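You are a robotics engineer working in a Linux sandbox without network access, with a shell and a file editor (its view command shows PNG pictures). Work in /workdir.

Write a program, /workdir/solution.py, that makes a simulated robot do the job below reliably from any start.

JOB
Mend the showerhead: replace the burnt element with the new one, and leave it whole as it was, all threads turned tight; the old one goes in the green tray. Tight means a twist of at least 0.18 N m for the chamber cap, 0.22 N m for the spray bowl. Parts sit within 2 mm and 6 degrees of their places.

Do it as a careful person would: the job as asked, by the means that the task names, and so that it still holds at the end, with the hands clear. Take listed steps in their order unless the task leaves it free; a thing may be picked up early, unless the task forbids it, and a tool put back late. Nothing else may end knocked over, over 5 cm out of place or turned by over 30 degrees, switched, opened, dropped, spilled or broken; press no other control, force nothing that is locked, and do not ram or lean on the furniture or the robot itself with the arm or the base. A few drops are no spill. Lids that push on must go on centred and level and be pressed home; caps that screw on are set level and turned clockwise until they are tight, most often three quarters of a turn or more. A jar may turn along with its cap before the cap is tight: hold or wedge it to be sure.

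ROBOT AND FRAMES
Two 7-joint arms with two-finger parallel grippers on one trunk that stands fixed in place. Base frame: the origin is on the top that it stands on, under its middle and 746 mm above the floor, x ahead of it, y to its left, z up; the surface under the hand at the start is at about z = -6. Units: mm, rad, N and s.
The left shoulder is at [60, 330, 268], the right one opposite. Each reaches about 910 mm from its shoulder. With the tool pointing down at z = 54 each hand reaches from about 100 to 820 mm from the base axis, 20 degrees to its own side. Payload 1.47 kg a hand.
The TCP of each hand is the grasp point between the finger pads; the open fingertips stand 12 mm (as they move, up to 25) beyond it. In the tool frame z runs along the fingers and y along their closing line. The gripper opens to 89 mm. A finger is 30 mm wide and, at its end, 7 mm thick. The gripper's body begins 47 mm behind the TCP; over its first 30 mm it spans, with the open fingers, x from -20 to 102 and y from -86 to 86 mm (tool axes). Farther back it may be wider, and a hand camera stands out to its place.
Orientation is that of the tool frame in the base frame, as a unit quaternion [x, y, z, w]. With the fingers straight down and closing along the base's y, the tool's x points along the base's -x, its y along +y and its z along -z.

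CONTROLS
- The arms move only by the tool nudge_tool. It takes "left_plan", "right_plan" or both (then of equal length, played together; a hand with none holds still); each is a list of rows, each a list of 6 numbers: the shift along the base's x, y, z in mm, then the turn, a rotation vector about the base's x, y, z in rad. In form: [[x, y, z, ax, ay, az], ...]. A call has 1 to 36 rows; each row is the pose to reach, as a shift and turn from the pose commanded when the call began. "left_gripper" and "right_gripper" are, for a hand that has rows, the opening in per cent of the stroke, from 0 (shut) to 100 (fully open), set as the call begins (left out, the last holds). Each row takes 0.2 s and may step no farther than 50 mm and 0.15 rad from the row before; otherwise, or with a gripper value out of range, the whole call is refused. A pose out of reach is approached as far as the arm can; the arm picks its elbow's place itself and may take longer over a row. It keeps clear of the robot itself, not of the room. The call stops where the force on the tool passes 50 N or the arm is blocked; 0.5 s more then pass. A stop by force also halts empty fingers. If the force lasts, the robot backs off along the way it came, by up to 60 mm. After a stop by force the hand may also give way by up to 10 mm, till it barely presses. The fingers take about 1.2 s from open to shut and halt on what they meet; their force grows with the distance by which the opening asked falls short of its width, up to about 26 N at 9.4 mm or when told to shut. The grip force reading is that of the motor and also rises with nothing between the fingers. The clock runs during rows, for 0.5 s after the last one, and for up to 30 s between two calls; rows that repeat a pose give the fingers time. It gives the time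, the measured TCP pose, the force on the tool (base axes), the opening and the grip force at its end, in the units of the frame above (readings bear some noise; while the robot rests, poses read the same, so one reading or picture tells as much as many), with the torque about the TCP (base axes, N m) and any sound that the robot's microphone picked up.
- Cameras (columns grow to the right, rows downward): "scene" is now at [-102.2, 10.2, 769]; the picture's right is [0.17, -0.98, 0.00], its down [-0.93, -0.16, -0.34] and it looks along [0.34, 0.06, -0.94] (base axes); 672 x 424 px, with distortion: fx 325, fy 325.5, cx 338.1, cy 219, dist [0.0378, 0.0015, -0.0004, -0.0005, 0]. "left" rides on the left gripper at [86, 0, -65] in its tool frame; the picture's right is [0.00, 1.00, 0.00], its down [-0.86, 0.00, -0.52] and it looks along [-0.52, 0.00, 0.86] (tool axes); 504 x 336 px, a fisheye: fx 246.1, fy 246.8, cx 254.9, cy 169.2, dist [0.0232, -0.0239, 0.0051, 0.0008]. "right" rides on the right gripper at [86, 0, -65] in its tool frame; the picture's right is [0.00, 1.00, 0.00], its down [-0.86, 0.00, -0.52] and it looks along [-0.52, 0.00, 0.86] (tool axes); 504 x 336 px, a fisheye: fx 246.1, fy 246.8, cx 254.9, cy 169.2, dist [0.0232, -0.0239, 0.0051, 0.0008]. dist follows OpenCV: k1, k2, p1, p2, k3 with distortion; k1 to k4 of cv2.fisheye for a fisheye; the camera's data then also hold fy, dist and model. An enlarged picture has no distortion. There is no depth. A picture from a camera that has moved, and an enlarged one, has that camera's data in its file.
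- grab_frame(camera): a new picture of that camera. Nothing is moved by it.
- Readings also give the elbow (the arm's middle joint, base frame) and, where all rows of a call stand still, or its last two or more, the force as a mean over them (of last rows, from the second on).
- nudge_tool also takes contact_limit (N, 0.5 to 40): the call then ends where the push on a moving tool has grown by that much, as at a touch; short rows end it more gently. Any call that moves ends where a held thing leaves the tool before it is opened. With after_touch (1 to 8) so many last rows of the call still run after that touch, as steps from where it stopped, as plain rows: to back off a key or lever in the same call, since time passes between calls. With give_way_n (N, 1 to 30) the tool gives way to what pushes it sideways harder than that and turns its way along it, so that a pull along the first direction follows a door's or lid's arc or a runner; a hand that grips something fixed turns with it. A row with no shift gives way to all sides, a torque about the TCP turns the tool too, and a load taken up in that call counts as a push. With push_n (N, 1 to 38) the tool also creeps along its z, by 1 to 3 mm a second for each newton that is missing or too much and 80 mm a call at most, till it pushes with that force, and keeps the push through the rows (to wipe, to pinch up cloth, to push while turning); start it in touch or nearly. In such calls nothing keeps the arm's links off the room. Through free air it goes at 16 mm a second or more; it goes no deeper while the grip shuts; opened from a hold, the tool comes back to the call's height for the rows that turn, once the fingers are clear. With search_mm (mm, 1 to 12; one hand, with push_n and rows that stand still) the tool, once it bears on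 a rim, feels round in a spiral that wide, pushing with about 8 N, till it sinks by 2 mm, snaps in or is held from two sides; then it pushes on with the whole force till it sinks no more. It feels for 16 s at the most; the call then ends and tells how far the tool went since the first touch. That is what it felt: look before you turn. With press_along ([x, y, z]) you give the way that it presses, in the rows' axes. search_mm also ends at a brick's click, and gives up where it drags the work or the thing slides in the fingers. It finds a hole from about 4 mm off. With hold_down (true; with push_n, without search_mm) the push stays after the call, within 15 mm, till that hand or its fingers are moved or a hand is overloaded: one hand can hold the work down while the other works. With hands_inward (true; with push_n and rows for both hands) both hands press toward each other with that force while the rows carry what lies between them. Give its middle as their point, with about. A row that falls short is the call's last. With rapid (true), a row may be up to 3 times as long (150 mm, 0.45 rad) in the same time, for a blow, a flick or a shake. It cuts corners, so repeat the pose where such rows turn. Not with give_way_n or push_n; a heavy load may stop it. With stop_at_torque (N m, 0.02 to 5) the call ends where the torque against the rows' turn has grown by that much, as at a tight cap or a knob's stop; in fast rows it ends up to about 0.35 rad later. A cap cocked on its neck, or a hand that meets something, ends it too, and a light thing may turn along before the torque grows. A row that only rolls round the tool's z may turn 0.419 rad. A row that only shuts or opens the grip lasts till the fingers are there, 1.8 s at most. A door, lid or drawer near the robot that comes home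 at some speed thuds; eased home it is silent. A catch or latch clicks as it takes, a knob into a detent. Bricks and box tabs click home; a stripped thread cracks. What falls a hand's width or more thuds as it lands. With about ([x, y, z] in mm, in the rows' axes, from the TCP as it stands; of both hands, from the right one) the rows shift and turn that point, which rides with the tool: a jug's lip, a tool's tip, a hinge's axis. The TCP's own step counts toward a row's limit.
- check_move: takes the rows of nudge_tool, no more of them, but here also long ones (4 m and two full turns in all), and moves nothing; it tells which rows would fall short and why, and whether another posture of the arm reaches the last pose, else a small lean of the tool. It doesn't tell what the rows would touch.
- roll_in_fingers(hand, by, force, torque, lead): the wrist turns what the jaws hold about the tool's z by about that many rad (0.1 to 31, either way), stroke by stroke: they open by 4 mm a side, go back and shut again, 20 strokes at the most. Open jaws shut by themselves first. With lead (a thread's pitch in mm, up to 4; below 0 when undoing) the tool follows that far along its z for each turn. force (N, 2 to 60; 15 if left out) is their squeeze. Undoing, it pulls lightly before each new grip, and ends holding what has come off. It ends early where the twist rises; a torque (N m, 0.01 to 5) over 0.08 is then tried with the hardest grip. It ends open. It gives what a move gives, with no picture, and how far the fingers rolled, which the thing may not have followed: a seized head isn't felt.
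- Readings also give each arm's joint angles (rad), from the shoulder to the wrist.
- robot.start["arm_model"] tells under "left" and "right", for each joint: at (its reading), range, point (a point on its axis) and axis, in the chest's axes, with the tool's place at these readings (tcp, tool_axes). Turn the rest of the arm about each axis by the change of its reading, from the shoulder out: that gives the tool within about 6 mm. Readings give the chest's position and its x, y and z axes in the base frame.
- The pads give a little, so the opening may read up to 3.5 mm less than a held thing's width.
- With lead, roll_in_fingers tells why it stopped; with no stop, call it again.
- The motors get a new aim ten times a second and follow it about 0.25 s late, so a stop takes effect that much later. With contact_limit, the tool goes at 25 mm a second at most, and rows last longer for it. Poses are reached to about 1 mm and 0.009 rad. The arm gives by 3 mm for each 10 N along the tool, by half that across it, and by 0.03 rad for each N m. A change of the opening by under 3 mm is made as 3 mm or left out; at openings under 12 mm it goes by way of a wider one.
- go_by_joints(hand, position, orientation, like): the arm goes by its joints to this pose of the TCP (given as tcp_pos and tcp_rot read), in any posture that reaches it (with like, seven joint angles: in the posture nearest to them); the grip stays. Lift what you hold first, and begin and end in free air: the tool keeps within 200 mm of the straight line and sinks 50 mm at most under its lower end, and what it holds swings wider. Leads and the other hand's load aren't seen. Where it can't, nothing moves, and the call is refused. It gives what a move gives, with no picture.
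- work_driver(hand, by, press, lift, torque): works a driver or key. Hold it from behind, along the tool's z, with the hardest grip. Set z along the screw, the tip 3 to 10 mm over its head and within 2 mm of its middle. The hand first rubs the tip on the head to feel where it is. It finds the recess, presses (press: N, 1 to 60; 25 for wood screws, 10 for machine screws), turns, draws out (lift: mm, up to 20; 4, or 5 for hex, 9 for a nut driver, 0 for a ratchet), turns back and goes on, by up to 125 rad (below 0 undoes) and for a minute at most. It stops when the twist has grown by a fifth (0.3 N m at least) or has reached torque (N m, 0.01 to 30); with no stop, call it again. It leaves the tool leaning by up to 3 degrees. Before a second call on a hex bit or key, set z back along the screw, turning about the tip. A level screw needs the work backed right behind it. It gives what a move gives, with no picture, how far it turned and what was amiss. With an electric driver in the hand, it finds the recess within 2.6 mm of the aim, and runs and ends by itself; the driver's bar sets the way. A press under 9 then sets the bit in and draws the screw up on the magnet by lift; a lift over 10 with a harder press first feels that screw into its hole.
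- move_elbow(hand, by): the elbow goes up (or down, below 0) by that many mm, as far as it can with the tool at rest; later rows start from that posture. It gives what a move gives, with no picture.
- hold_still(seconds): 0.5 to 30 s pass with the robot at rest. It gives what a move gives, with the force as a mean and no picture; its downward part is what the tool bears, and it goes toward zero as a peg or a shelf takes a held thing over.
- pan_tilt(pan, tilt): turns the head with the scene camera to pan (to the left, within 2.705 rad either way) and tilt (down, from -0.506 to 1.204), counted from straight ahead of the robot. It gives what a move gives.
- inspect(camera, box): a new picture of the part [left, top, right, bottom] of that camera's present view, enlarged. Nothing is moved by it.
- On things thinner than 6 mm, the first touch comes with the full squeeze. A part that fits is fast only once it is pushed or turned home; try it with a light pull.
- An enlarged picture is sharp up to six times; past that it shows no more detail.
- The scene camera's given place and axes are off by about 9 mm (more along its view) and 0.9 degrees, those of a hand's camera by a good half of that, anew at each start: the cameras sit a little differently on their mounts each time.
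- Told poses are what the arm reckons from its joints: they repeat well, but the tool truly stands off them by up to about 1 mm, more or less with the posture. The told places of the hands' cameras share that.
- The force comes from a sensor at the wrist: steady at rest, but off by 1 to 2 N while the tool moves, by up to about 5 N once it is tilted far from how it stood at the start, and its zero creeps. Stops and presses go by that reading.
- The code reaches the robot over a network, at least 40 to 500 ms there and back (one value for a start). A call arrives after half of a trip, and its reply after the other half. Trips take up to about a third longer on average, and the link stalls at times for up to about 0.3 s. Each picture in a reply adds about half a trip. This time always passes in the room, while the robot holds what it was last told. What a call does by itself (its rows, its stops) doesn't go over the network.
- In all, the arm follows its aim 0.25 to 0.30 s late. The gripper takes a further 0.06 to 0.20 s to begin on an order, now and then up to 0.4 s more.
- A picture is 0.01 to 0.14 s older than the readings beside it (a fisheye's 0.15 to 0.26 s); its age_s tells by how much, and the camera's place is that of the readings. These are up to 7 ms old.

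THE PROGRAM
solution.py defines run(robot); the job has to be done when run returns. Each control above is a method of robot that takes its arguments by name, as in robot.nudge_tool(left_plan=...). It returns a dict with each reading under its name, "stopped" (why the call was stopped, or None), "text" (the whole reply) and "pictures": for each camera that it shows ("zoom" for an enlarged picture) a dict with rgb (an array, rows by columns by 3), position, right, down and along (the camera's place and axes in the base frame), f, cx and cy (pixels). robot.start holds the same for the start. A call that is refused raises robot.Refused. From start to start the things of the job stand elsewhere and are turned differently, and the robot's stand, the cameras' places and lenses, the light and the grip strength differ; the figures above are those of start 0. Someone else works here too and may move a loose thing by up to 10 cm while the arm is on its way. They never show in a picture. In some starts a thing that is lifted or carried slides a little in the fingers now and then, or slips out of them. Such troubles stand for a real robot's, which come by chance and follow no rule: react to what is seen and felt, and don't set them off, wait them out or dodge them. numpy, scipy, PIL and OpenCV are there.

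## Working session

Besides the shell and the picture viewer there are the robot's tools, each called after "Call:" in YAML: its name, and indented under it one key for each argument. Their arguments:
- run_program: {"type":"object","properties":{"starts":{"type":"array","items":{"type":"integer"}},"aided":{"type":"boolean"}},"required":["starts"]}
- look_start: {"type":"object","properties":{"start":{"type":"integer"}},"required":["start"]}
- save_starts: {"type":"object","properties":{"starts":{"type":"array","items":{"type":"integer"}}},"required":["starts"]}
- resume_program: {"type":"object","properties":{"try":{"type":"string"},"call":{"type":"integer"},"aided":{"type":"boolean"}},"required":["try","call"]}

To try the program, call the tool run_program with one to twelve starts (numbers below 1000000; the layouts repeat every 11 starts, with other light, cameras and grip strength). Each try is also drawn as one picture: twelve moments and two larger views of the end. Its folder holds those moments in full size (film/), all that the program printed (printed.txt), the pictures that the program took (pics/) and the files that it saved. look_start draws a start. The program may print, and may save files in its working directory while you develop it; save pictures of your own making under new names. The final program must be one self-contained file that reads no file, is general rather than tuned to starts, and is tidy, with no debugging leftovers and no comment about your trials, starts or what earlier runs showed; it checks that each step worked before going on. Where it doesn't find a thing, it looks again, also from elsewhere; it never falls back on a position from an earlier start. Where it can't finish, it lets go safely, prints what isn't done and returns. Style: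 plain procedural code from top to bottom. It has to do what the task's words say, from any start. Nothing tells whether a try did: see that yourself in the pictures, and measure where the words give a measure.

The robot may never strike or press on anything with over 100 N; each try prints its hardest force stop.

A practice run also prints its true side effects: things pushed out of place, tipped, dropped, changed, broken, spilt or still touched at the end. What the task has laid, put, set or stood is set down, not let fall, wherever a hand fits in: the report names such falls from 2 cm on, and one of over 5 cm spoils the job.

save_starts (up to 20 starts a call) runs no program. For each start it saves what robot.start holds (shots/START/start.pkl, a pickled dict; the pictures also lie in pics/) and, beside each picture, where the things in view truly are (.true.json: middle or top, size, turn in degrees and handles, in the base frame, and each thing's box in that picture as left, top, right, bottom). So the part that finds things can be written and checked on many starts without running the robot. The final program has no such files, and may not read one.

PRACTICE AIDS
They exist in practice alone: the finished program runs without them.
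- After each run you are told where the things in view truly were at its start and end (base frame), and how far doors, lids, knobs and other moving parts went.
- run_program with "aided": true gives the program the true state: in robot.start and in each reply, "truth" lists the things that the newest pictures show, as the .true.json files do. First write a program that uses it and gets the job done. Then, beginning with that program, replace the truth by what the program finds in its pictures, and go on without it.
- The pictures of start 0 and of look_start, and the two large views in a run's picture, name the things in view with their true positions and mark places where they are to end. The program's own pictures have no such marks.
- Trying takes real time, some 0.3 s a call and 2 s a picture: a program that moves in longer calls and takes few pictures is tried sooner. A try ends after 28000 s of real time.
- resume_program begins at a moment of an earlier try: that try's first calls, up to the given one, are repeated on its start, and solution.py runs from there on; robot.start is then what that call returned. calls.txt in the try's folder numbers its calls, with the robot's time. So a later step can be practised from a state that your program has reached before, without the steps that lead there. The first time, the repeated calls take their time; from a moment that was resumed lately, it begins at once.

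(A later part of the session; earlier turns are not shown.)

```bash
cd /workdir && cat src/00_head.py src/10_geometry.py src/20_shapes.py src/30_arm.py
```

```text
"""Replace the burnt element of an electric showerhead.

One hand holds the body by its pipe. The other takes off the spray bowl, the baffle disc and
the chamber cap, stands the burnt element in the tray, plugs in the new one and puts the parts
back. Things are found by fitting the edges of simple shapes to the pictures.

Units are mm, rad and N. A pose is a 4 x 4 matrix in the base frame.
"""
from heapq import heappop, heappush
from itertools import islice, product
from types import SimpleNamespace

import cv2
import numpy as np
from scipy.optimize import least_squares
from scipy.spatial import ConvexHull
from scipy.spatial.distance import cdist
from scipy.spatial.transform import Rotation


# ---------------------------------------------------------------- geometry

DOWN = np.diag([1.0, -1.0, -1.0])


def wrap(angle, period=2 * np.pi):
    return (angle + period / 2) % period - period / 2


def unit(v):
    return v / np.maximum(np.linalg.norm(v, axis=-1, keepdims=True), 1e-9)


def rot_z(angle):
    a = np.asarray(angle, float)
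    c, s, o = np.cos(a), np.sin(a), np.zeros_like(a)
    return np.stack([c, -s, o, s, c, o, o, o, o + 1], -1).reshape(a.shape + (3, 3))


def rot_y(angle):
    a = np.asarray(angle, float)
    c, s, o = np.cos(a), np.sin(a), np.zeros_like(a)
    return np.stack([c, o, s, o, o + 1, o, -s, o, c], -1).reshape(a.shape + (3, 3))


def frame(position=(0, 0, 0), axes=np.eye(3)):
    T = np.eye(4)
    T[:3, :3], T[:3, 3] = axes, position
    return T


def upright(x, y, z, yaw=0.0):
    return frame((x, y, z), rot_z(yaw))


def from_step(step):
    """Frame from a shift and a rotation vector."""
    return frame(step[:3], Rotation.from_rotvec(step[3:]).as_matrix())


def to_step(T):
    return np.r_[T[:3, 3], Rotation.from_matrix(T[:3, :3]).as_rotvec()]


def step_between(A, B):
    """The shift and turn, in base axes, that lead from pose A to pose B."""
    return np.r_[B[:3, 3] - A[:3, 3], Rotation.from_matrix(B[:3, :3] @ A[:3, :3].T).as_rotvec()]


def stepped(T, step):
    return frame(T[:3, 3] + step[:3], Rotation.from_rotvec(step[3:]).as_matrix() @ T[:3, :3])


def raised(T, height):
    return frame((0, 0, height)) @ T


def apply(T, points):
    return np.asarray(points, float) @ T[:3, :3].T + T[:3, 3]


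def yaw_of(T):
    return np.arctan2(T[1, 0], T[0, 0])


def tilt_of(T):
    return np.arccos(np.clip(T[2, 2], -1, 1))


def lies(T):
    return tilt_of(T) > 1


def apart(A, B):
    """Level distance between two poses."""
    return np.linalg.norm(A[:2, 3] - B[:2, 3])


# ---------------------------------------------------------------- shapes

def drum(radius, low, high):
    return SimpleNamespace(at=upright(0, 0, (low + high) / 2), round=True,
                           half=np.array([radius, radius, (high - low) / 2]))


def brick(length, width, low, high):
    return SimpleNamespace(at=upright(0, 0, (low + high) / 2), round=False,
                           half=np.array([length / 2, width / 2, (high - low) / 2]))


def moved(T, solid):
    return SimpleNamespace(at=T @ solid.at, round=solid.round, half=solid.half)


def distance_to(solids, points):
    """Distance from each point to the nearest of the solids, below zero inside one."""
    nearest = np.full(points.shape[:-1], np.inf)
    for solid in solids:
        p = np.abs((points - solid.at[:3, 3]) @ solid.at[:3, :3])
        if solid.round:
            beyond = np.stack([np.hypot(p[..., 0], p[..., 1]), p[..., 2]], -1) - solid.half[1:]
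        else:
            beyond = p - solid.half
        outside = np.linalg.norm(np.maximum(beyond, 0), axis=-1)
        nearest = np.minimum(nearest, outside + np.minimum(beyond.max(-1), 0))
    return nearest


# A thing's own frame lies under its middle as it stands. Its x runs along the body's pipe, the
# bowl's rib, the element's tab and the tray's length, and toward the back of the leaflet.
PIPE = frame((0, 0, 24.5), rot_y(np.pi / 2))
PAGE = frame((-95, 0, 3), rot_y(0.524))
TRAY_FLOOR = 4.0
ELEMENT = [brick(2, 19, 0, 9), drum(16, 9, 12), drum(13.5, 12, 44), brick(22, 12, 44, 62)]
SOLIDS = {
    'body': [drum(54, 0, 44), drum(50, 44, 55), drum(22, 55, 62), moved(PIPE, drum(11, 54, 131))],
    'bowl': [drum(56, 0, 56), drum(59, 56, 75), brick(60, 12, 75, 89)],
    'cap': [drum(26, 0, 43), drum(5, 43, 55)],
    'disc': [drum(28, 0, 3), drum(11, 3, 17)],
    'old element': ELEMENT,
    'new element': ELEMENT,
    'tray': [brick(130, 100, 0, 28)],
    'block': [brick(60, 60, 0, 14)],
    'leaflet': [moved(PAGE @ frame((3, 0, 0)), brick(6, 420, 0, 300)),
                moved(frame((95, 0, 0), rot_y(-0.14)), brick(6, 420, 0, 265))],
}

# For each part: the height of its seat on the body, how far it must rise to come well clear of the rest,
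# the height of the TCP that grips it, how far it can slide in that grip, the width gripped, its weight,
# and whether it is round.
PARTS = {
    'bowl': SimpleNamespace(seat=45, clear=88, grip=102, slide=12, width=12, weight=1.3, round=False),
    'disc': SimpleNamespace(seat=95, clear=32, grip=29.5, slide=12, width=22, weight=0.1, round=True),
    'cap': SimpleNamespace(seat=52, clear=72, grip=40, slide=28, width=52, weight=0.3, round=True),
    'old element': SimpleNamespace(seat=27, clear=55, grip=72.5, slide=14, width=12, weight=0.4, round=False),
    'new element': SimpleNamespace(seat=27, clear=55, grip=72.5, slide=14, width=12, weight=0.4, round=False),
}
TIGHT_TWIST = {'cap': 0.29, 'bowl': 0.35}
THREAD_PITCH = 4.0


def lying(tilt, waist, width, aside=0.0, turn=0.0, depth=12.0):
    """A tilt in which a fallen part may lie, and its grip from above: at which point of its axis, how wide,
    how far aside of that point, how far turned from closing across the axis, and how deep below the point."""
    return SimpleNamespace(tilt=tilt, waist=waist, width=width, aside=aside, turn=turn, depth=depth)


LYING_ELEMENT = [lying(1.66, 31, 27), lying(1.66, 6, 32), lying(1.66, 31, 62, turn=np.pi / 2)]
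WAYS_TO_LIE = {
    'bowl': [lying(1.5, 37, 76, turn=np.pi / 2, depth=-38), lying(2.85, 5, 6, 53), lying(np.pi, 5, 6, 53)],
    'disc': [lying(np.pi, 0, 56)],
    'cap': [lying(1.57, 3, 52), lying(2.63, 3, 52)],
    'old element': LYING_ELEMENT,
    'new element': LYING_ELEMENT,
}

# The heights at which a fallen part may stand on something; the tilts and heights in which it may lean on something.
PERCHES = {'bowl': range(0, 70, 17), 'disc': range(0, 110, 18), 'cap': range(0, 60, 19),
           'old element': (0, 31), 'new element': (0, 31)}
LEANS = {'bowl': [(0.36, 0), (0.4, 30)], 'disc': [(0.4, 0), (0.4, 50)], 'cap': [(0.36, 0), (0.55, 42)],
         'old element': [], 'new element': []}


def solids_of(things, but=()):
    return [moved(T, solid) for name, T in things.items() if name not in but for solid in SOLIDS[name]]


def middle_of(name, T):
    """Where the middle of a thing at this pose is, seen from above."""
    return apply(T, (0, 0, max(solid.at[2, 3] + solid.half[2] for solid in SOLIDS[name]) / 2))[:2]


def surface_points(name):
    """Points round the rims and the waist of each of a thing's solids."""
    a = np.linspace(0, 2 * np.pi, 16, endpoint=False)
    ring = np.c_[np.cos(a), np.sin(a)]
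    square = ring / np.abs(ring).max(1, keepdims=True)
    return np.vstack([apply(s.at, np.c_[ring if s.round else square, np.full(len(a), level)] * s.half)
                      for s in SOLIDS[name] for level in ((-1, 0, 1) if s.half[2] > 20 else (-1, 1))])


# ---------------------------------------------------------------- model of the arms

HANDS = ('left', 'right')
OTHER = {'left': 'right', 'right': 'left'}
SHOULDER = {'left': np.array([60.0, 330, 268]), 'right': np.array([60.0, -330, 268])}
JOINT_SENSE = {'left': np.array([-1.0, 1, -1, 1, -1, 1, -1]), 'right': np.ones(7)}
JOINT_LOW = np.array([-3.054, -2.024, -3.054, -0.052, -3.054, -1.658, -3.054])
JOINT_HIGH = np.array([3.054, 2.059, 3.054, 3.159, 3.054, 3.106, 3.054])
UPPER_ARM = np.array([52.5, 0, 293])
FOREARM = np.array([-77.5, 0, 342.5])
WRIST_TO_TCP = np.array([-76, 0, 246.8])
ROLL_LIMIT = 2.7
TRUNK = [drum(48, 0, 100), moved(upright(-14, 0, 0), brick(172, 52, 96, 122)),
         moved(frame((-15, 0, 120), rot_y(-0.196)), brick(38, 38, 0, 620))]
ARM_FEET = [moved(upright(*SHOULDER[hand][:2], 0), solid) for hand in HANDS
            for solid in (drum(64, -10, 30), drum(50, 30, 200),
                          moved(upright(-25, 0, 0), brick(170, 136, -10, 6)))]
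UNDER_ROBOT = list(product((-40, 115), (-390, 390)))

# Balls (x, y, z, radius) that cover each link of the right arm, from the shoulder to the tool.
LINK_BALLS = [np.array(balls, float) for balls in (
    [(0, -15, 0, 62), (0, 65, 0, 63), (0, 65, 80, 63), (0, 55, 140, 63), (0, 0, 150, 58)],
    [(10, 0, 220, 58), (52, 25, 293, 58)],
    [(0, -65, 0, 55), (-50, -55, 60, 55), (-77, -10, 130, 53), (-77, 0, 200, 51)],
    [(0, -15, -100, 48), (0, -55, -55, 38), (0, -55, 0, 43)],
    [(0, 15, 0, 47), (-76, 0, 0, 45), (-76, 0, 60, 45)],
    [(0, 0, -130, 45), (0, 20, -90, 35), (0, -20, -90, 35), (55, 0, -88, 24), (90, 0, -70, 24)])]
NEAR_SHOULDER, PAST_WRIST, FINGERS = slice(0, 6), slice(13, None), slice(-6, None)


def link_frames(hand, postures):
    """Origins and axes of the links, the tool last, for each of the postures."""
    q = np.atleast_2d(postures).T
    shoulder = np.tile(SHOULDER[hand], (q.shape[1], 1))
    R2 = rot_z(q[0]) @ rot_y(q[1])
    R3 = R2 @ rot_z(q[2])
    R4 = R3 @ rot_y(q[3])
    R5 = R4 @ rot_z(q[4])
    R6 = R5 @ rot_y(q[5])
    elbow = shoulder + R3 @ UPPER_ARM
    wrist = elbow + R4 @ FOREARM
    return [(shoulder, R2), (shoulder, R3), (elbow, R4), (wrist, R5), (wrist, R6),
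            (wrist + R6 @ WRIST_TO_TCP, R6 @ rot_z(q[6] + np.pi))]


def tool_poses(hand, postures):
    return [frame(p, R) for p, R in zip(*link_frames(hand, postures)[-1])]


def tool_balls(opening):
    fingers = [(0, side * (opening / 2 + y), z, radius) for side in (1, -1)
               for y, z, radius in ((-2, 8, 14), (9, -18, 17), (22, -45, 22))]
    return np.vstack([LINK_BALLS[-1], fingers])


def arm_balls(hand, postures, opening):
    """Centres (posture, ball, xyz) and radii of the balls that cover an arm."""
    balls = LINK_BALLS[:-1] + [tool_balls(opening)]
    mirror = np.array([1, JOINT_SENSE[hand][0], 1])
    centres = [origin[:, None] + np.einsum('nij,bj->nbi', R, link[:, :3] * mirror)
               for (origin, R), link in zip(link_frames(hand, postures), balls)]
    return np.concatenate(centres, 1), np.vstack(balls)[:, 3]


def solve_postures(hand, position, axes, q7, wrist=1, shoulder=1):
    """Postures for tool poses, given the last joint and the two branches; NaN out of reach."""
    R6 = axes @ rot_z(np.pi - q7)
    span = position - R6 @ WRIST_TO_TCP - SHOULDER[hand]
    upper, fore = np.linalg.norm(UPPER_ARM), np.linalg.norm(FOREARM)
    straight = np.arctan2(UPPER_ARM[0], UPPER_ARM[2]) - np.arctan2(FOREARM[0], FOREARM[2])
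    with np.errstate(invalid='ignore'):
        q4 = straight + np.arccos(((span ** 2).sum(1) - upper ** 2 - fore ** 2) / (2 * upper * fore))
        span4, span6 = rot_y(-q4) @ UPPER_ARM + FOREARM, np.einsum('nji,nj->ni', R6, span)
        bend = np.arccos(span4[:, 2] / np.hypot(span6[:, 0], span6[:, 2]))
    q6 = wrap(-wrist * bend - np.arctan2(span6[:, 0], span6[:, 2]))
    span5 = np.einsum('nij,nj->ni', rot_y(q6), span6)
    q5 = wrap(np.arctan2(0, span4[:, 0]) - np.arctan2(span5[:, 1], span5[:, 0]))
    R3 = R6 @ rot_y(-q6) @ rot_z(-q5) @ rot_y(-q4)
    side = np.where(R3[:, 2, 0] < 0, shoulder, -shoulder)
    q1 = np.arctan2(side * R3[:, 1, 2], side * R3[:, 0, 2])
    q2 = side * np.arccos(np.clip(R3[:, 2, 2], -1, 1))
    q3 = np.arctan2(side * R3[:, 2, 1], -side * R3[:, 2, 0])
    return np.c_[q1, q2, q3, q4, q5, q6, q7]


def pointed(hand, postures, directions):
    """The postures with the wrist bent so that the tool points in these directions."""
    x, y, z = np.einsum('nji,nj->in', link_frames(hand, postures)[2][1], unit(directions))
    return np.c_[postures[:, :4], np.arctan2(y, x), np.arctan2(np.hypot(x, y), z), postures[:, 6]]


def joint_room(postures):
    """Each posture's least distance from the end of a joint's range."""
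    return np.nan_to_num(np.minimum(postures - JOINT_LOW, JOINT_HIGH - postures).min(-1), nan=-1)


def postures_for(hand, T, count):
    """Postures within the joints' ranges that put the tool at a pose."""
    found = np.vstack([solve_postures(hand, T[:3, 3], T[:3, :3], np.linspace(-3, 3, count), *branches)
                       for branches in product((1, -1), repeat=2)])
    return found[joint_room(found) > 0]


# A station is a pose of the tool with its closing line level: x, y, z, roll and pitch. Roll turns it
# about the vertical, from where the camera is farthest from the shoulder, pitch about the closing line.

def bearing_of(hand, position):
    offset = np.asarray(position)[..., :2] - SHOULDER[hand][:2]
    return np.arctan2(offset[..., 1], offset[..., 0])


def station_of(hand, T):
    azimuth = np.arctan2(T[0, 1], -T[1, 1])
    return np.r_[T[:3, 3], wrap(azimuth - bearing_of(hand, T[:3, 3])), np.arctan2(T[2, 0], -T[2, 2])]


def axes_at(hand, stations):
    return rot_z(bearing_of(hand, stations) + stations[..., 3]) @ DOWN @ rot_y(stations[..., 4])


def pose_at(hand, station):
    return frame(station[:3], axes_at(hand, station))


def above(station, height):
    return station + (0, 0, height, 0, 0)


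def usual_postures(hand, stations):
    """The postures at these stations that have the elbow on top."""
    stations = np.atleast_2d(stations)
    return solve_postures(hand, stations[:, :3], axes_at(hand, stations), -stations[:, 3])
```

```bash
cd /workdir && cat src/40_plan.py
```

```text
# ---------------------------------------------------------------- planning

WIDE_GAP = 22.0
HOLD_OPENING = 40.0
LOOK_HEIGHT = 60.0
FINGER_PLAY = 14.0
FINGER_LENGTH = 25.0
ANY_WAY = 16
REST = {'left': np.array([310.0, 500, 400, 0, 0]), 'right': np.array([310.0, -500, 400, 0, 0])}
LONGEST_HOP = [0.5, 0.5, 0.7, 0.6, 1, 1, 1.6]
ROLLS = np.linspace(-ROLL_LIMIT, ROLL_LIMIT, 15)
STROKES = np.arange(6)[:, None] + np.arange(10)


def ball_gaps(centres, radii, other_centres, other_radii):
    """Gap between each posture of one arm and each posture of the other."""
    d = cdist(centres.reshape(-1, 3), other_centres.reshape(-1, 3))
    d = (d.reshape(-1, *other_centres.shape[:2]) - other_radii).min(2)
    return (d.reshape(*centres.shape[:2], -1) - radii[:, None]).min(1)


def room_gaps(w, hand, postures, opening, solids):
    """For each posture the arm's gap to the solids, the table, the trunk and itself."""
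    centres, radii = arm_balls(hand, np.nan_to_num(postures), opening)
    gaps = distance_to(solids + TRUNK, centres) - radii
    far, near = centres[:, PAST_WRIST], centres[:, NEAR_SHOULDER]
    own = (np.linalg.norm(far[:, :, None] - near[:, None], axis=-1) - radii[NEAR_SHOULDER]).min(2)
    own = np.minimum(own, distance_to(ARM_FEET, far)) - radii[PAST_WRIST]
    above = (centres[..., 2] - radii - w.table)[:, :FINGERS.start] + 8
    # By swinging its elbow aside the arm gets a little nearer to its foot than in one plane.
    both = np.vstack([postures, w.posture[hand]])
    *room, present = np.minimum(joint_room(both - [0, 0, 0, 0.15, 0, 0, 0]) - 0.03, 2.85 - np.abs(both[:, 6]))
    return np.where(np.array(room) > min(0, present - 0.05), np.c_[gaps, own, above].min(1), -np.inf)


def present_balls(w, hand):
    return arm_balls(hand, w.posture[hand], w.opening[hand])


def supposing(w, **changes):
    """The world as it would be with these changes."""
    return SimpleNamespace(**{**vars(w), **changes})


def load_pose(w, hand):
    return w.pose[hand] @ w.load[hand].in_tool


def with_loads(w, hands):
    """The poses of the things that stand, and of those in these hands."""
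    return {**{w.load[hand].name: load_pose(w, hand) for hand in hands if hand in w.load}, **w.things}


def arm_gaps(w, hand, postures, opening, but=()):
    """For each posture the arm's gap to everything known but the things named."""
    centres, radii = present_balls(w, hand)
    unknown = [solid for solid in w.unknown if (distance_to([solid], centres) - radii).min() > 3]
    gaps = room_gaps(w, hand, postures, opening, solids_of(with_loads(w, [OTHER[hand]]), but) + unknown)
    balls = arm_balls(hand, np.nan_to_num(postures), opening)
    return np.minimum(gaps, ball_gaps(*balls, *present_balls(w, OTHER[hand]))[:, 0])


def load_gaps(w, points, other_arm):
    """Gap from each set of points on a load to everything known and to the other arm's balls."""
    centres, radii = other_arm
    to_arm = (cdist(points.reshape(-1, 3), centres[0]) - radii).min(1).reshape(points.shape[:-1])
    return np.minimum(distance_to(solids_of(w.things) + TRUNK + ARM_FEET, points), to_arm).min(-1)


def through(corners, longest_step):
    """Points along a chain of corners, in steps no longer than given for each coordinate."""
    legs = [np.linspace(a, b, 2 + int(np.max(np.abs(b - a) / longest_step)))[1:]
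            for a, b in zip(corners, corners[1:])]
    return np.vstack([corners[0], *legs])


def passing_gap(w, hand, postures):
    """The least gap of the arm and its load, which may slide down in the fingers, in these postures.
    While a thing is lost, the fingers keep high enough to pass over it."""
    floor = w.table + 35 + 100 * bool(w.lost)
    tips = link_frames(hand, np.nan_to_num(postures))[-1][0]
    gap = min(arm_gaps(w, hand, postures, w.opening[hand]).min(), tips[:, 2].min() - floor)
    if hand in w.load and gap > 0:
        points = apply(w.load[hand].in_tool, surface_points(w.load[hand].name))
        points = np.array([apply(T, points) for T in tool_poses(hand, postures)])
        points = np.hstack([points, points - (0, 0, PARTS[w.load[hand].name].slide)])
        centres, radii = arm_balls(hand, postures, 0)
        own = np.linalg.norm(points[:, :, None] - centres[:, None, NEAR_SHOULDER], axis=-1) - radii[NEAR_SHOULDER]
        others = load_gaps(w, points, present_balls(w, OTHER[hand]))
        gap = min(gap, min(own.min(), others.min(), points[..., 2].min() - w.table) + 8)
    return gap


def route_gap(w, hand, corners):
    return passing_gap(w, hand, usual_postures(hand, through(corners, [15, 15, 15, 0.15, 0.1])))


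def climb_gap(w, hand, station, top):
    """The least gap on the way straight up from a station, as far as that way narrows."""
    gap = route_gap(w, hand, [station, above(station, top - station[2])])
    return gap if gap < route_gap(w, hand, [station, station]) - 1 else np.inf


def plan_routes(w, hand, start, goal):
    """Lists of stations that lead up, across and down from start to goal, the low and roomy ones first."""
    across = unit(np.r_[start[1] - goal[1], goal[0] - start[0]])
    halfway = (start[3:] + goal[3:]) / 2
    attitudes = (halfway, start[3:], goal[3:], (start[3], goal[4]), (goal[3], start[4]), (0, 0))
    climbs = {top: min(climb_gap(w, hand, end, top) for end in (start, goal))
              for top in max(start[2], goal[2]) + np.array([0, 20, 45, 80, 130, 200, 280])}
    options = sorted((top + abs(aside) / 2 + 8 * timing, top, aside, timing, False) for top, aside, timing in
                     product(climbs, (0, 70, -70, 160, -160, 280, -280), range(len(attitudes))))
    least_gap = 8 if hand in w.load else 3
    while options:
        cost, top, aside, timing, checked = heappop(options)
        first, last = above(start, top - start[2]), above(goal, top - goal[2])
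        via = np.r_[(first + last)[:2] / 2 + aside * across, top, attitudes[timing]]
        corners = [first, via, last] if aside or timing else [first, last]
        if checked:
            yield [start] + corners + [goal]
        elif climbs[top] > least_gap:
            gap = min(route_gap(w, hand, corners), climbs[top] + 8)
            if gap > least_gap:
                heappush(options, (cost + 15 * max(0, WIDE_GAP - gap), top, aside, timing, True))


def nearest_posture(hand, T, like):
    postures = postures_for(hand, T, 300)
    return postures[np.linalg.norm(postures - like, axis=1).argmin()] if len(postures) else None


def hops_through(w, hand, corners):
    """Postures in short hops through these. A load that hangs down at both ends does so all the way."""
    hops = through(corners, LONGEST_HOP)
    first, last = (T[:3, 2] for T in tool_poses(hand, hops[[0, -1]]))
    if hand in w.load and max(first[2], last[2]) < -0.8 and hops[[0, -1], 5].min() > 0:
        return pointed(hand, hops, np.linspace(first, last, len(hops)))
    return hops


def length_of(hand, hops):
    """How far the tool goes through these postures, with something added for the turning of the joints."""
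    steps = np.diff(link_frames(hand, hops)[-1][0], axis=0)
    return np.linalg.norm(steps, axis=1).sum() + 20 * np.abs(np.diff(hops, axis=0)).sum()


def plan_swing(w, hand, goal):
    """Postures that lead in short hops from the present one to the goal, on the shortest roomy way; or None."""
    start, chance, ways = w.posture[hand], np.random.default_rng(0), [[]]
    for rise in (80, 160, 260):
        ends = [nearest_posture(hand, raised(tool_poses(hand, end)[0], rise), end) for end in (start, goal)]
        ends = [end for end in ends if end is not None]
        ways += [[end] for end in ends] + [ends]
    ways += [[np.mean(vias or [start, goal], 0) + chance.normal(0, spread, 7)]
             for spread in np.linspace(0.1, 0.5, 25) for vias in ways]
    wanted = min(WIDE_GAP, passing_gap(w, hand, np.array([start, goal]))) - 2
    best, widest = None, -np.inf
    ways = [hops_through(w, hand, [start, *vias, goal]) for vias in ways]
    for hops in sorted(ways, key=lambda hops: length_of(hand, hops)):
        gap = passing_gap(w, hand, through(hops, 0.04))
        if gap > widest:
            best, widest = hops[1:], gap
        if gap >= wanted:
            break
    return best if widest >= np.clip(wanted, -3, 10 if hand in w.load else 5) else None


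def stations_round(hand, T, tool_on_thing, ways):
    """Stations that put the tool so on a thing at pose T, for so many ways to turn it on its axis."""
    return np.array([station_of(hand, T @ upright(0, 0, 0, 2 * np.pi * way / ways) @ tool_on_thing)
                     for way in range(ways)])


def is_barred(w, stations):
    """Which of the stations are much like one that the arm has failed to reach."""
    steps = np.atleast_2d(stations)[:, None] - np.reshape(w.barred, (-1, 5))
    return (np.abs(steps) < (8, 8, 8, 0.3, 0.1)).all(2).any(1)


def roomiest(w, hand, stations, opening, but=(), favour_first=0):
    """The station with room on the way down to it that takes the least rolling, and its gap."""
    heights = np.linspace(0, LOOK_HEIGHT, 4)
    postures = usual_postures(hand, [above(*pair) for pair in product(stations, heights)])
    gaps = arm_gaps(w, hand, postures, opening, but).reshape(len(stations), -1).min(1)
    gaps[is_barred(w, stations)] = -np.inf
    roll = stations[:, 3]
    merit = np.minimum(gaps, WIDE_GAP) - np.abs(roll + w.posture[hand][6]) - 1.2 * np.abs(roll)
    merit[0] += favour_first
    return stations[merit.argmax()], gaps[merit.argmax()]


def leaning(pitch):
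    """Pose of a tool that leans about its fingertips' lower corner, which stays near the origin and at its level."""
    corner = np.array([-15 * np.sign(pitch), 0, FINGER_LENGTH])
    return frame((corner[0] * (1 - abs(pitch)), 0, 0), DOWN @ rot_y(pitch)) @ frame(-corner)


def grips_for(name):
    """Ways to grip a part that stands, the plainest first: the tool's pose on it, the width gripped, a handicap."""
    part, grips = PARTS[name], []
    across = [(0, part.width)] + [(np.pi / 2, 2 * SOLIDS[name][-1].half[0])] * (not part.round)
    for pitch, (turn, width) in product((0, 0.3, -0.3, 0.55, -0.55), across):
        handicap = len(grips) + 8 * ('element' not in name and len(grips) > 0)
        grips.append((upright(0, 0, part.grip - FINGER_LENGTH, turn) @ leaning(pitch), width, handicap))
    return grips


def tray_stations(w, hand, in_tool, opening):
    """Sets of stations that lay an element in the tray so that it sinks toward the middle, the flattest first."""
    rim, balls, ways = apply(w.things['tray'], EDGES['tray'][0][:, :3]), tool_balls(opening), []
    for pitch, offset in product((1.2, 0.9, 0.6, 0.3, 0, -0.3, -0.6), (0, 20, -20)):
        tool = frame(axes=DOWN @ rot_y(pitch))
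        part = tool @ in_tool
        lowest = apply(part, surface_points('old element'))[:, 2].min()
        on_floor = frame(-np.r_[part[:2, 3] + 28 * unit(part[:2, 2]), lowest]) @ tool
        stations = stations_round(hand, w.things['tray'] @ upright(offset, 0, TRAY_FLOOR), on_floor, ANY_WAY)
        free = [(cdist(rim, apply(pose_at(hand, station), balls[:, :3])) - balls[:, 3]).min() > 3
                for station in stations]
        if 0.25 < tilt_of(part) < 1.7 and any(free):
            ways.append((abs(offset) / 50 - tilt_of(part), stations[free]))
    return [stations for _, stations in sorted(ways, key=lambda way: way[0])]


def plan_tray(w, hand, in_tool, opening):
    """The station and gap for laying an element in the tray: the flattest way that has room enough."""
    best = None, -np.inf
    for stations in tray_stations(w, hand, in_tool, opening):
        station, gap = roomiest(w, hand, stations, opening, ['tray'])
        if gap > best[1]:
            best = station, gap
        if gap > WIDE_GAP - 4:
            break
    return best


def seat_of(w, name):
    return w.things['body'] @ upright(0, 0, PARTS[name].seat, w.seat_yaw.get(name, np.pi / 2))


def onward_gap(w, hand, name, tool_on_thing, opening):
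    """The gap that the hand will have where an element that it grips in this way has to go."""
    other = OTHER[hand]
    if other in w.load:
        w = supposing(w, load={}, posture={**w.posture, other: usual_postures(other, REST[other])[0]},
                      things={thing: T for thing, T in w.things.items() if thing != name})
    if name == 'old element':
        return plan_tray(w, hand, np.linalg.inv(tool_on_thing), opening)[1]
    stations = stations_round(hand, seat_of(w, name), tool_on_thing, 2)
    return roomiest(w, hand, stations, opening, w.mounted + ['body'])[1]


def rated(station, gap, width, handicap):
    merit = min(gap, 16) + 20 * (gap > 3) - handicap
    return SimpleNamespace(station=station, gap=gap, width=width, plain=handicap == 0, merit=merit)


def grips_on_lying(w, hand, name, but):
    """Rated grips on a part that has fallen over. In a plain one it can be handed over."""
    T = w.things[name]
    tilt = min((way.tilt for way in WAYS_TO_LIE[name]), key=lambda tilt: abs(tilt - tilt_of(T)))
    ways = [way for way in WAYS_TO_LIE[name] if way.tilt == tilt]
    for way, pitch in product(ways, (0, 0.35, -0.35, 0.7, -0.7, 1, -1)):
        stations, handicap = [], 14 * (way is not ways[0] or pitch != 0) + 4 * abs(pitch)
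        for turn, side in product(np.linspace(0, 2 * np.pi, 2 if tilt < np.pi else ANY_WAY, endpoint=False), (1, -1)):
            yaw = np.arctan2(-T[1, 2], -T[0, 2]) + way.turn + turn
            x, y, z = apply(T, (0, 0, way.waist)) + rot_z(yaw) @ (0, side * way.aside, 0)
            stations.append(station_of(hand, upright(x, y, max(z - way.depth, w.table + 3), yaw) @ leaning(pitch)))
        yield rated(*roomiest(w, hand, np.array(stations), way.width + FINGER_PLAY, but, 6), way.width, handicap)


def grips_on_standing(w, hand, name, but):
    """Rated grips on a part that stands; those on an element also by the room where it has to go."""
    for tool_on_thing, width, handicap in grips_for(name):
        stations = stations_round(hand, w.things[name], tool_on_thing, 2 * ANY_WAY if PARTS[name].round else 2)
        station, gap = roomiest(w, hand, stations, width + FINGER_PLAY, but)
        if 'element' in name and gap > 0:
            gap = min(gap, onward_gap(w, hand, name, tool_on_thing, width + FINGER_PLAY))
        yield rated(station, gap, width, handicap)
        if gap >= 16:
            return


def plan_grip(w, hand, name, slacks=(0, 4, 8, 13, 20, 100)):
    """The hand's best grip on a part. If its neighbours seem to leave no room, they are thought of as farther off:
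    it is then left to the fingers' touch whether they fit in."""
    T, but = w.things[name], w.mounted + ['body'] if name in w.mounted else [name]
    grips_on = grips_on_lying if lies(T) else grips_on_standing
    for slack in slacks:
        things = {thing: frame(slack * (thing not in but + ['leaflet']) * unit(U[:3, 3] - T[:3, 3])) @ U
                  for thing, U in w.things.items()}
        best = max(grips_on(supposing(w, things=things), hand, name, but), key=lambda way: way.merit)
        best.merit -= 2 * min(slack, 30)
        if best.gap > 1:
            break
    return best


def plan_offers(w, hand):
    """Postures that hold the load upright in free air, where the other hand has room to take it; the best first."""
    load, options = w.load[hand], []
    for x, y, z, yaw in product((170, 240), (-110, 0, 110), (170, 260, 350, 440), np.radians(range(0, 360, 30))):
        postures = postures_for(hand, upright(x, y, z, yaw) @ np.linalg.inv(load.in_tool), 24)
        postures = postures[joint_room(postures) > 0.2]
        if len(postures):
            gaps = arm_gaps(w, hand, postures, load.width + FINGER_PLAY)
            merit = np.minimum(gaps, 45) - 3 * np.abs(postures - w.posture[hand]).sum(1) - 0.05 * z
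            if gaps[merit.argmax()] > WIDE_GAP:
                options.append((merit.max(), postures[merit.argmax()]))
    for _, posture in sorted(options, key=lambda option: -option[0]):
        things = {**w.things, load.name: tool_poses(hand, posture)[0] @ load.in_tool}
        offered = supposing(w, posture={**w.posture, hand: posture}, things=things)
        way = plan_grip(offered, OTHER[hand], load.name, [0])
        if way.gap > 3 and joint_room(usual_postures(OTHER[hand], above(way.station, 130))) > 0:
            yield posture


def hold_pose(body, out, side):
    """Tool pose on the pipe, leaning out from the bowl and to one side, its tips just off the table."""
    past_axis = (21 - (HOLD_OPENING / 2 + 6) * abs(np.sin(side))) / np.cos(side) - 15 * np.sin(out)
    lean = from_step([108, 0, PIPE[2, 3], side, 0, 0]) @ frame(axes=rot_y(out))
    return body @ lean @ frame((0, 0, FINGER_LENGTH - min(past_axis / np.cos(out), 14)), DOWN)


def plan_hold(w, worker, body, errands):
    """The roomiest way to hold the body at this pose while the worker turns above it; None if none."""
    holder, solids = OTHER[worker], solids_of(w.things, but=w.mounted + ['body'])
    heights = [w.table + PARTS[name].seat + PARTS[name].grip for name in ('cap', 'bowl')] + [220]
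    turning = usual_postures(worker, [(*body[:2, 3], z, roll, 0) for roll, z in product(ROLLS, heights)])
    turning_gaps = room_gaps(w, worker, turning, 70, solids).reshape(len(ROLLS), -1).min(1)
    if turning_gaps[STROKES].min(1).max() < 5:
        return None
    sweep, best = arm_balls(worker, np.nan_to_num(turning), 70), None
    solids.append(moved(body, drum(50, 45, 220)))
    arms_cross = body[:3, 0] @ unit(SHOULDER[worker] - SHOULDER[holder])
    ill_suited = 10 * (2 - len(errands)) + 10 * max(arms_cross, 0)
    for out, side in product(np.radians([10, 20, 30]), np.radians([0, -15, 15, -30, 30])):
        postures = postures_for(holder, hold_pose(body, out, side), 40)
        postures = postures[(joint_room(postures) > 0.12) & (np.abs(postures[:, 2]) < 1.3)
                            & (np.abs(postures[:, 4]) < 1.6) & (postures[:, 5] > 0.25)]
        gaps = room_gaps(w, holder, postures, HOLD_OPENING, solids)
        postures, gaps = postures[gaps > 5], gaps[gaps > 5]
        if not len(postures):
            continue
        balls = arm_balls(holder, postures, HOLD_OPENING)
        between = ball_gaps(*balls, *sweep).reshape(len(postures), len(ROLLS), -1).min(2)
        gaps = np.minimum(np.minimum(between, turning_gaps)[:, STROKES].min(2), gaps[:, None])
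        blocked = sum(ball_gaps(*balls, *errand).max(1) < WIDE_GAP for errand in errands)
        backward = np.maximum(np.abs(postures[:, 0]) - 1.4, 0)
        awkward = 3 * np.abs(postures[:, 2]) + 20 * backward + 5 * abs(side) + 6 * blocked + ill_suited
        merit = np.minimum(gaps, WIDE_GAP) + 0.02 * gaps - awkward[:, None]
        i, j = np.unravel_index(merit.argmax(), merit.shape)
        if gaps[i, j] > 5 and (best is None or merit[i, j] > best.merit):
            best = SimpleNamespace(merit=merit[i, j], gap=gaps[i, j], lean=(out, side), posture=postures[i],
                                   rolls=ROLLS[STROKES[j, [0, -1]]])
    return best


def plan_shift(w, hand, goal, margin):
    """Stations for sliding the whole showerhead by its rib toward the goal, and the share of the way they make."""
    start, together = w.things['body'], w.mounted + ['body']
    step = step_between(start, goal)
    way = [upright(*(start[:3, 3] + s[:3]), yaw_of(start) + s[5])
           for s in through([0 * step, step], [8, 8, 8, 1, 1, 0.06])]
    rib = np.linalg.inv(start) @ w.things['bowl']
    points = np.vstack([surface_points('body'), apply(rib, surface_points('bowl'))])
    solids = solids_of(w.things, together)
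    gaps = distance_to(solids + TRUNK + ARM_FEET, np.array([apply(T, points) for T in way])).min(1)
    free, best = gaps > min(margin, gaps[0] - 1), None
    for first in stations_round(hand, w.things['bowl'], grips_for('bowl')[0][0], 2):
        on_body = np.linalg.inv(start) @ pose_at(hand, first)
        stations = np.array([station_of(hand, T @ on_body) for T in way])
        stations[:, 3] = np.unwrap(stations[:, 3])
        postures = usual_postures(hand, np.vstack([stations, above(stations, LOOK_HEIGHT)]))
        gaps = arm_gaps(w, hand, postures, 32, together).reshape(2, -1).min(0)
        count = int(np.cumprod(free & (gaps > margin / 2) & ~is_barred(w, stations)).sum())
        merit = 30 * count + gaps[:count].min(initial=WIDE_GAP) - np.abs(stations[:, 3]).max()
        if best is None or merit > best.merit:
            best = SimpleNamespace(merit=merit, stations=stations[:count], share=count / len(way),
                                   station=first, width=PARTS['bowl'].width, gap=gaps[0])
    return best


def errands_of(w, hand):
    """Balls of the arm's free postures at the new element and at the tray, for those that it reaches."""
    grips = [tool_on_thing for tool_on_thing, _, _ in grips_for('new element')[:6]]
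    stations = {'new element': [stations_round(hand, w.things['new element'], T, 2) for T in grips],
                'tray': tray_stations(w, hand, np.linalg.inv(grips[0]), 36)}
    errands = []
    for name in stations:
        postures = usual_postures(hand, np.vstack(stations[name]))
        gaps = room_gaps(w, hand, postures, 36, solids_of(w.things, w.mounted + ['body', name]))
        free = (gaps > 5) & (postures[:, 3] > 0.8)
        if free.any():
            errands.append(arm_balls(hand, postures[free][::1 + free.sum() // 12], 36))
    return errands


def inside_table(w, spots):
    """How far the spots lie within the part of the table that is known: that between what stands on it."""
    feet = np.vstack([apply(T, surface_points(thing)) for thing, T in w.things.items()])
    hull = ConvexHull(np.vstack([feet[feet[:, 2] < w.table + 10, :2], UNDER_ROBOT])).equations
    return -(spots @ hull[:, :2].T + hull[:, 2]).max(-1)


def plan_site(w, reluctance):
    """Choose the hand that works, where the showerhead stands meanwhile, and how it is held."""
    home = w.things['body']
    errands = {hand: errands_of(w, hand) for hand in HANDS}
    shifts = [reach * np.array([np.cos(a), np.sin(a)]) for reach in (35, 70, 110, 160)
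              for a in np.radians(range(0, 360, 30))]
    sites = [(0.03 * np.linalg.norm(shift) + 3 * abs(turn), shift, turn)
             for shift, turn in product([np.zeros(2)] + shifts, np.radians(range(-120, 121, 15)))]
    best = None
    for cost, shift, turn in sorted(sites, key=lambda site: site[0]):
        cost += reluctance * (cost > 0)
        if (best is not None and best.merit > WIDE_GAP - 2 - cost) or (cost and 'bowl' not in w.mounted):
            break
        body = upright(*(home[:2, 3] + shift), w.table, yaw_of(home) + turn)
        if cost and (inside_table(w, body[:2, 3]) < 15
                     or all(plan_shift(w, hand, body, 12).share < 1 for hand in HANDS)):
            continue
        for worker in HANDS:
            hold = plan_hold(w, worker, body, errands[worker])
            if hold and (best is None or hold.merit - cost > best.merit):
                best = SimpleNamespace(merit=hold.merit - cost, body=body, hold=hold, worker=worker, away=cost > 0)
    return best


def free_spots(w, name):
    """Poses for a part on bare table, well apart and the best first."""
    radius, worker = max(solid.half[0] for solid in SOLIDS[name]), w.site.worker
    body = w.things['body'][:2, 3]
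    spots = body + np.array(list(product(range(-450, 451, 15), repeat=2)))
    spots = spots[inside_table(w, spots) > radius / 2]
    points = np.stack([np.c_[spots, np.full(len(spots), w.table + z)] for z in (5, 50, 100, 160)], 1)
    holder = arm_balls(OTHER[worker], w.site.hold.posture, HOLD_OPENING)
    room = np.minimum(load_gaps(w, points, holder), distance_to(TRUNK, points).min(1) - 30) - radius
    spots, room = spots[room > 15], room[room > 15]
    rolls, heights = ROLLS[2:-2], w.table + PARTS[name].grip + np.linspace(0, LOOK_HEIGHT, 3)
    stations = np.reshape([(*spot, z, roll, 0) for spot, roll, z in product(spots, rolls, heights)], (-1, 5))
    gaps = arm_gaps(w, worker, usual_postures(worker, stations), 72).reshape(-1, len(rolls), len(heights)).min(2)
    arm_room = 3 * np.sort(np.clip(gaps, -20, 25))[:, -4:].mean(1)
    stretch = np.abs(np.linalg.norm(spots - SHOULDER[worker][:2], axis=1) - 350)
    merit = (np.minimum(room, 50) + arm_room + 0.2 * np.minimum(inside_table(w, spots), 60)
             - 0.1 * np.linalg.norm(spots - body, axis=1) - 0.003 * stretch ** 2)
    chosen = []
    for spot in spots[np.argsort(-merit)]:
        if all(np.linalg.norm(spot - other) > 60 for other in chosen):
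            chosen.append(spot)
    return [upright(*spot, w.table) for spot in chosen[:10]]
```

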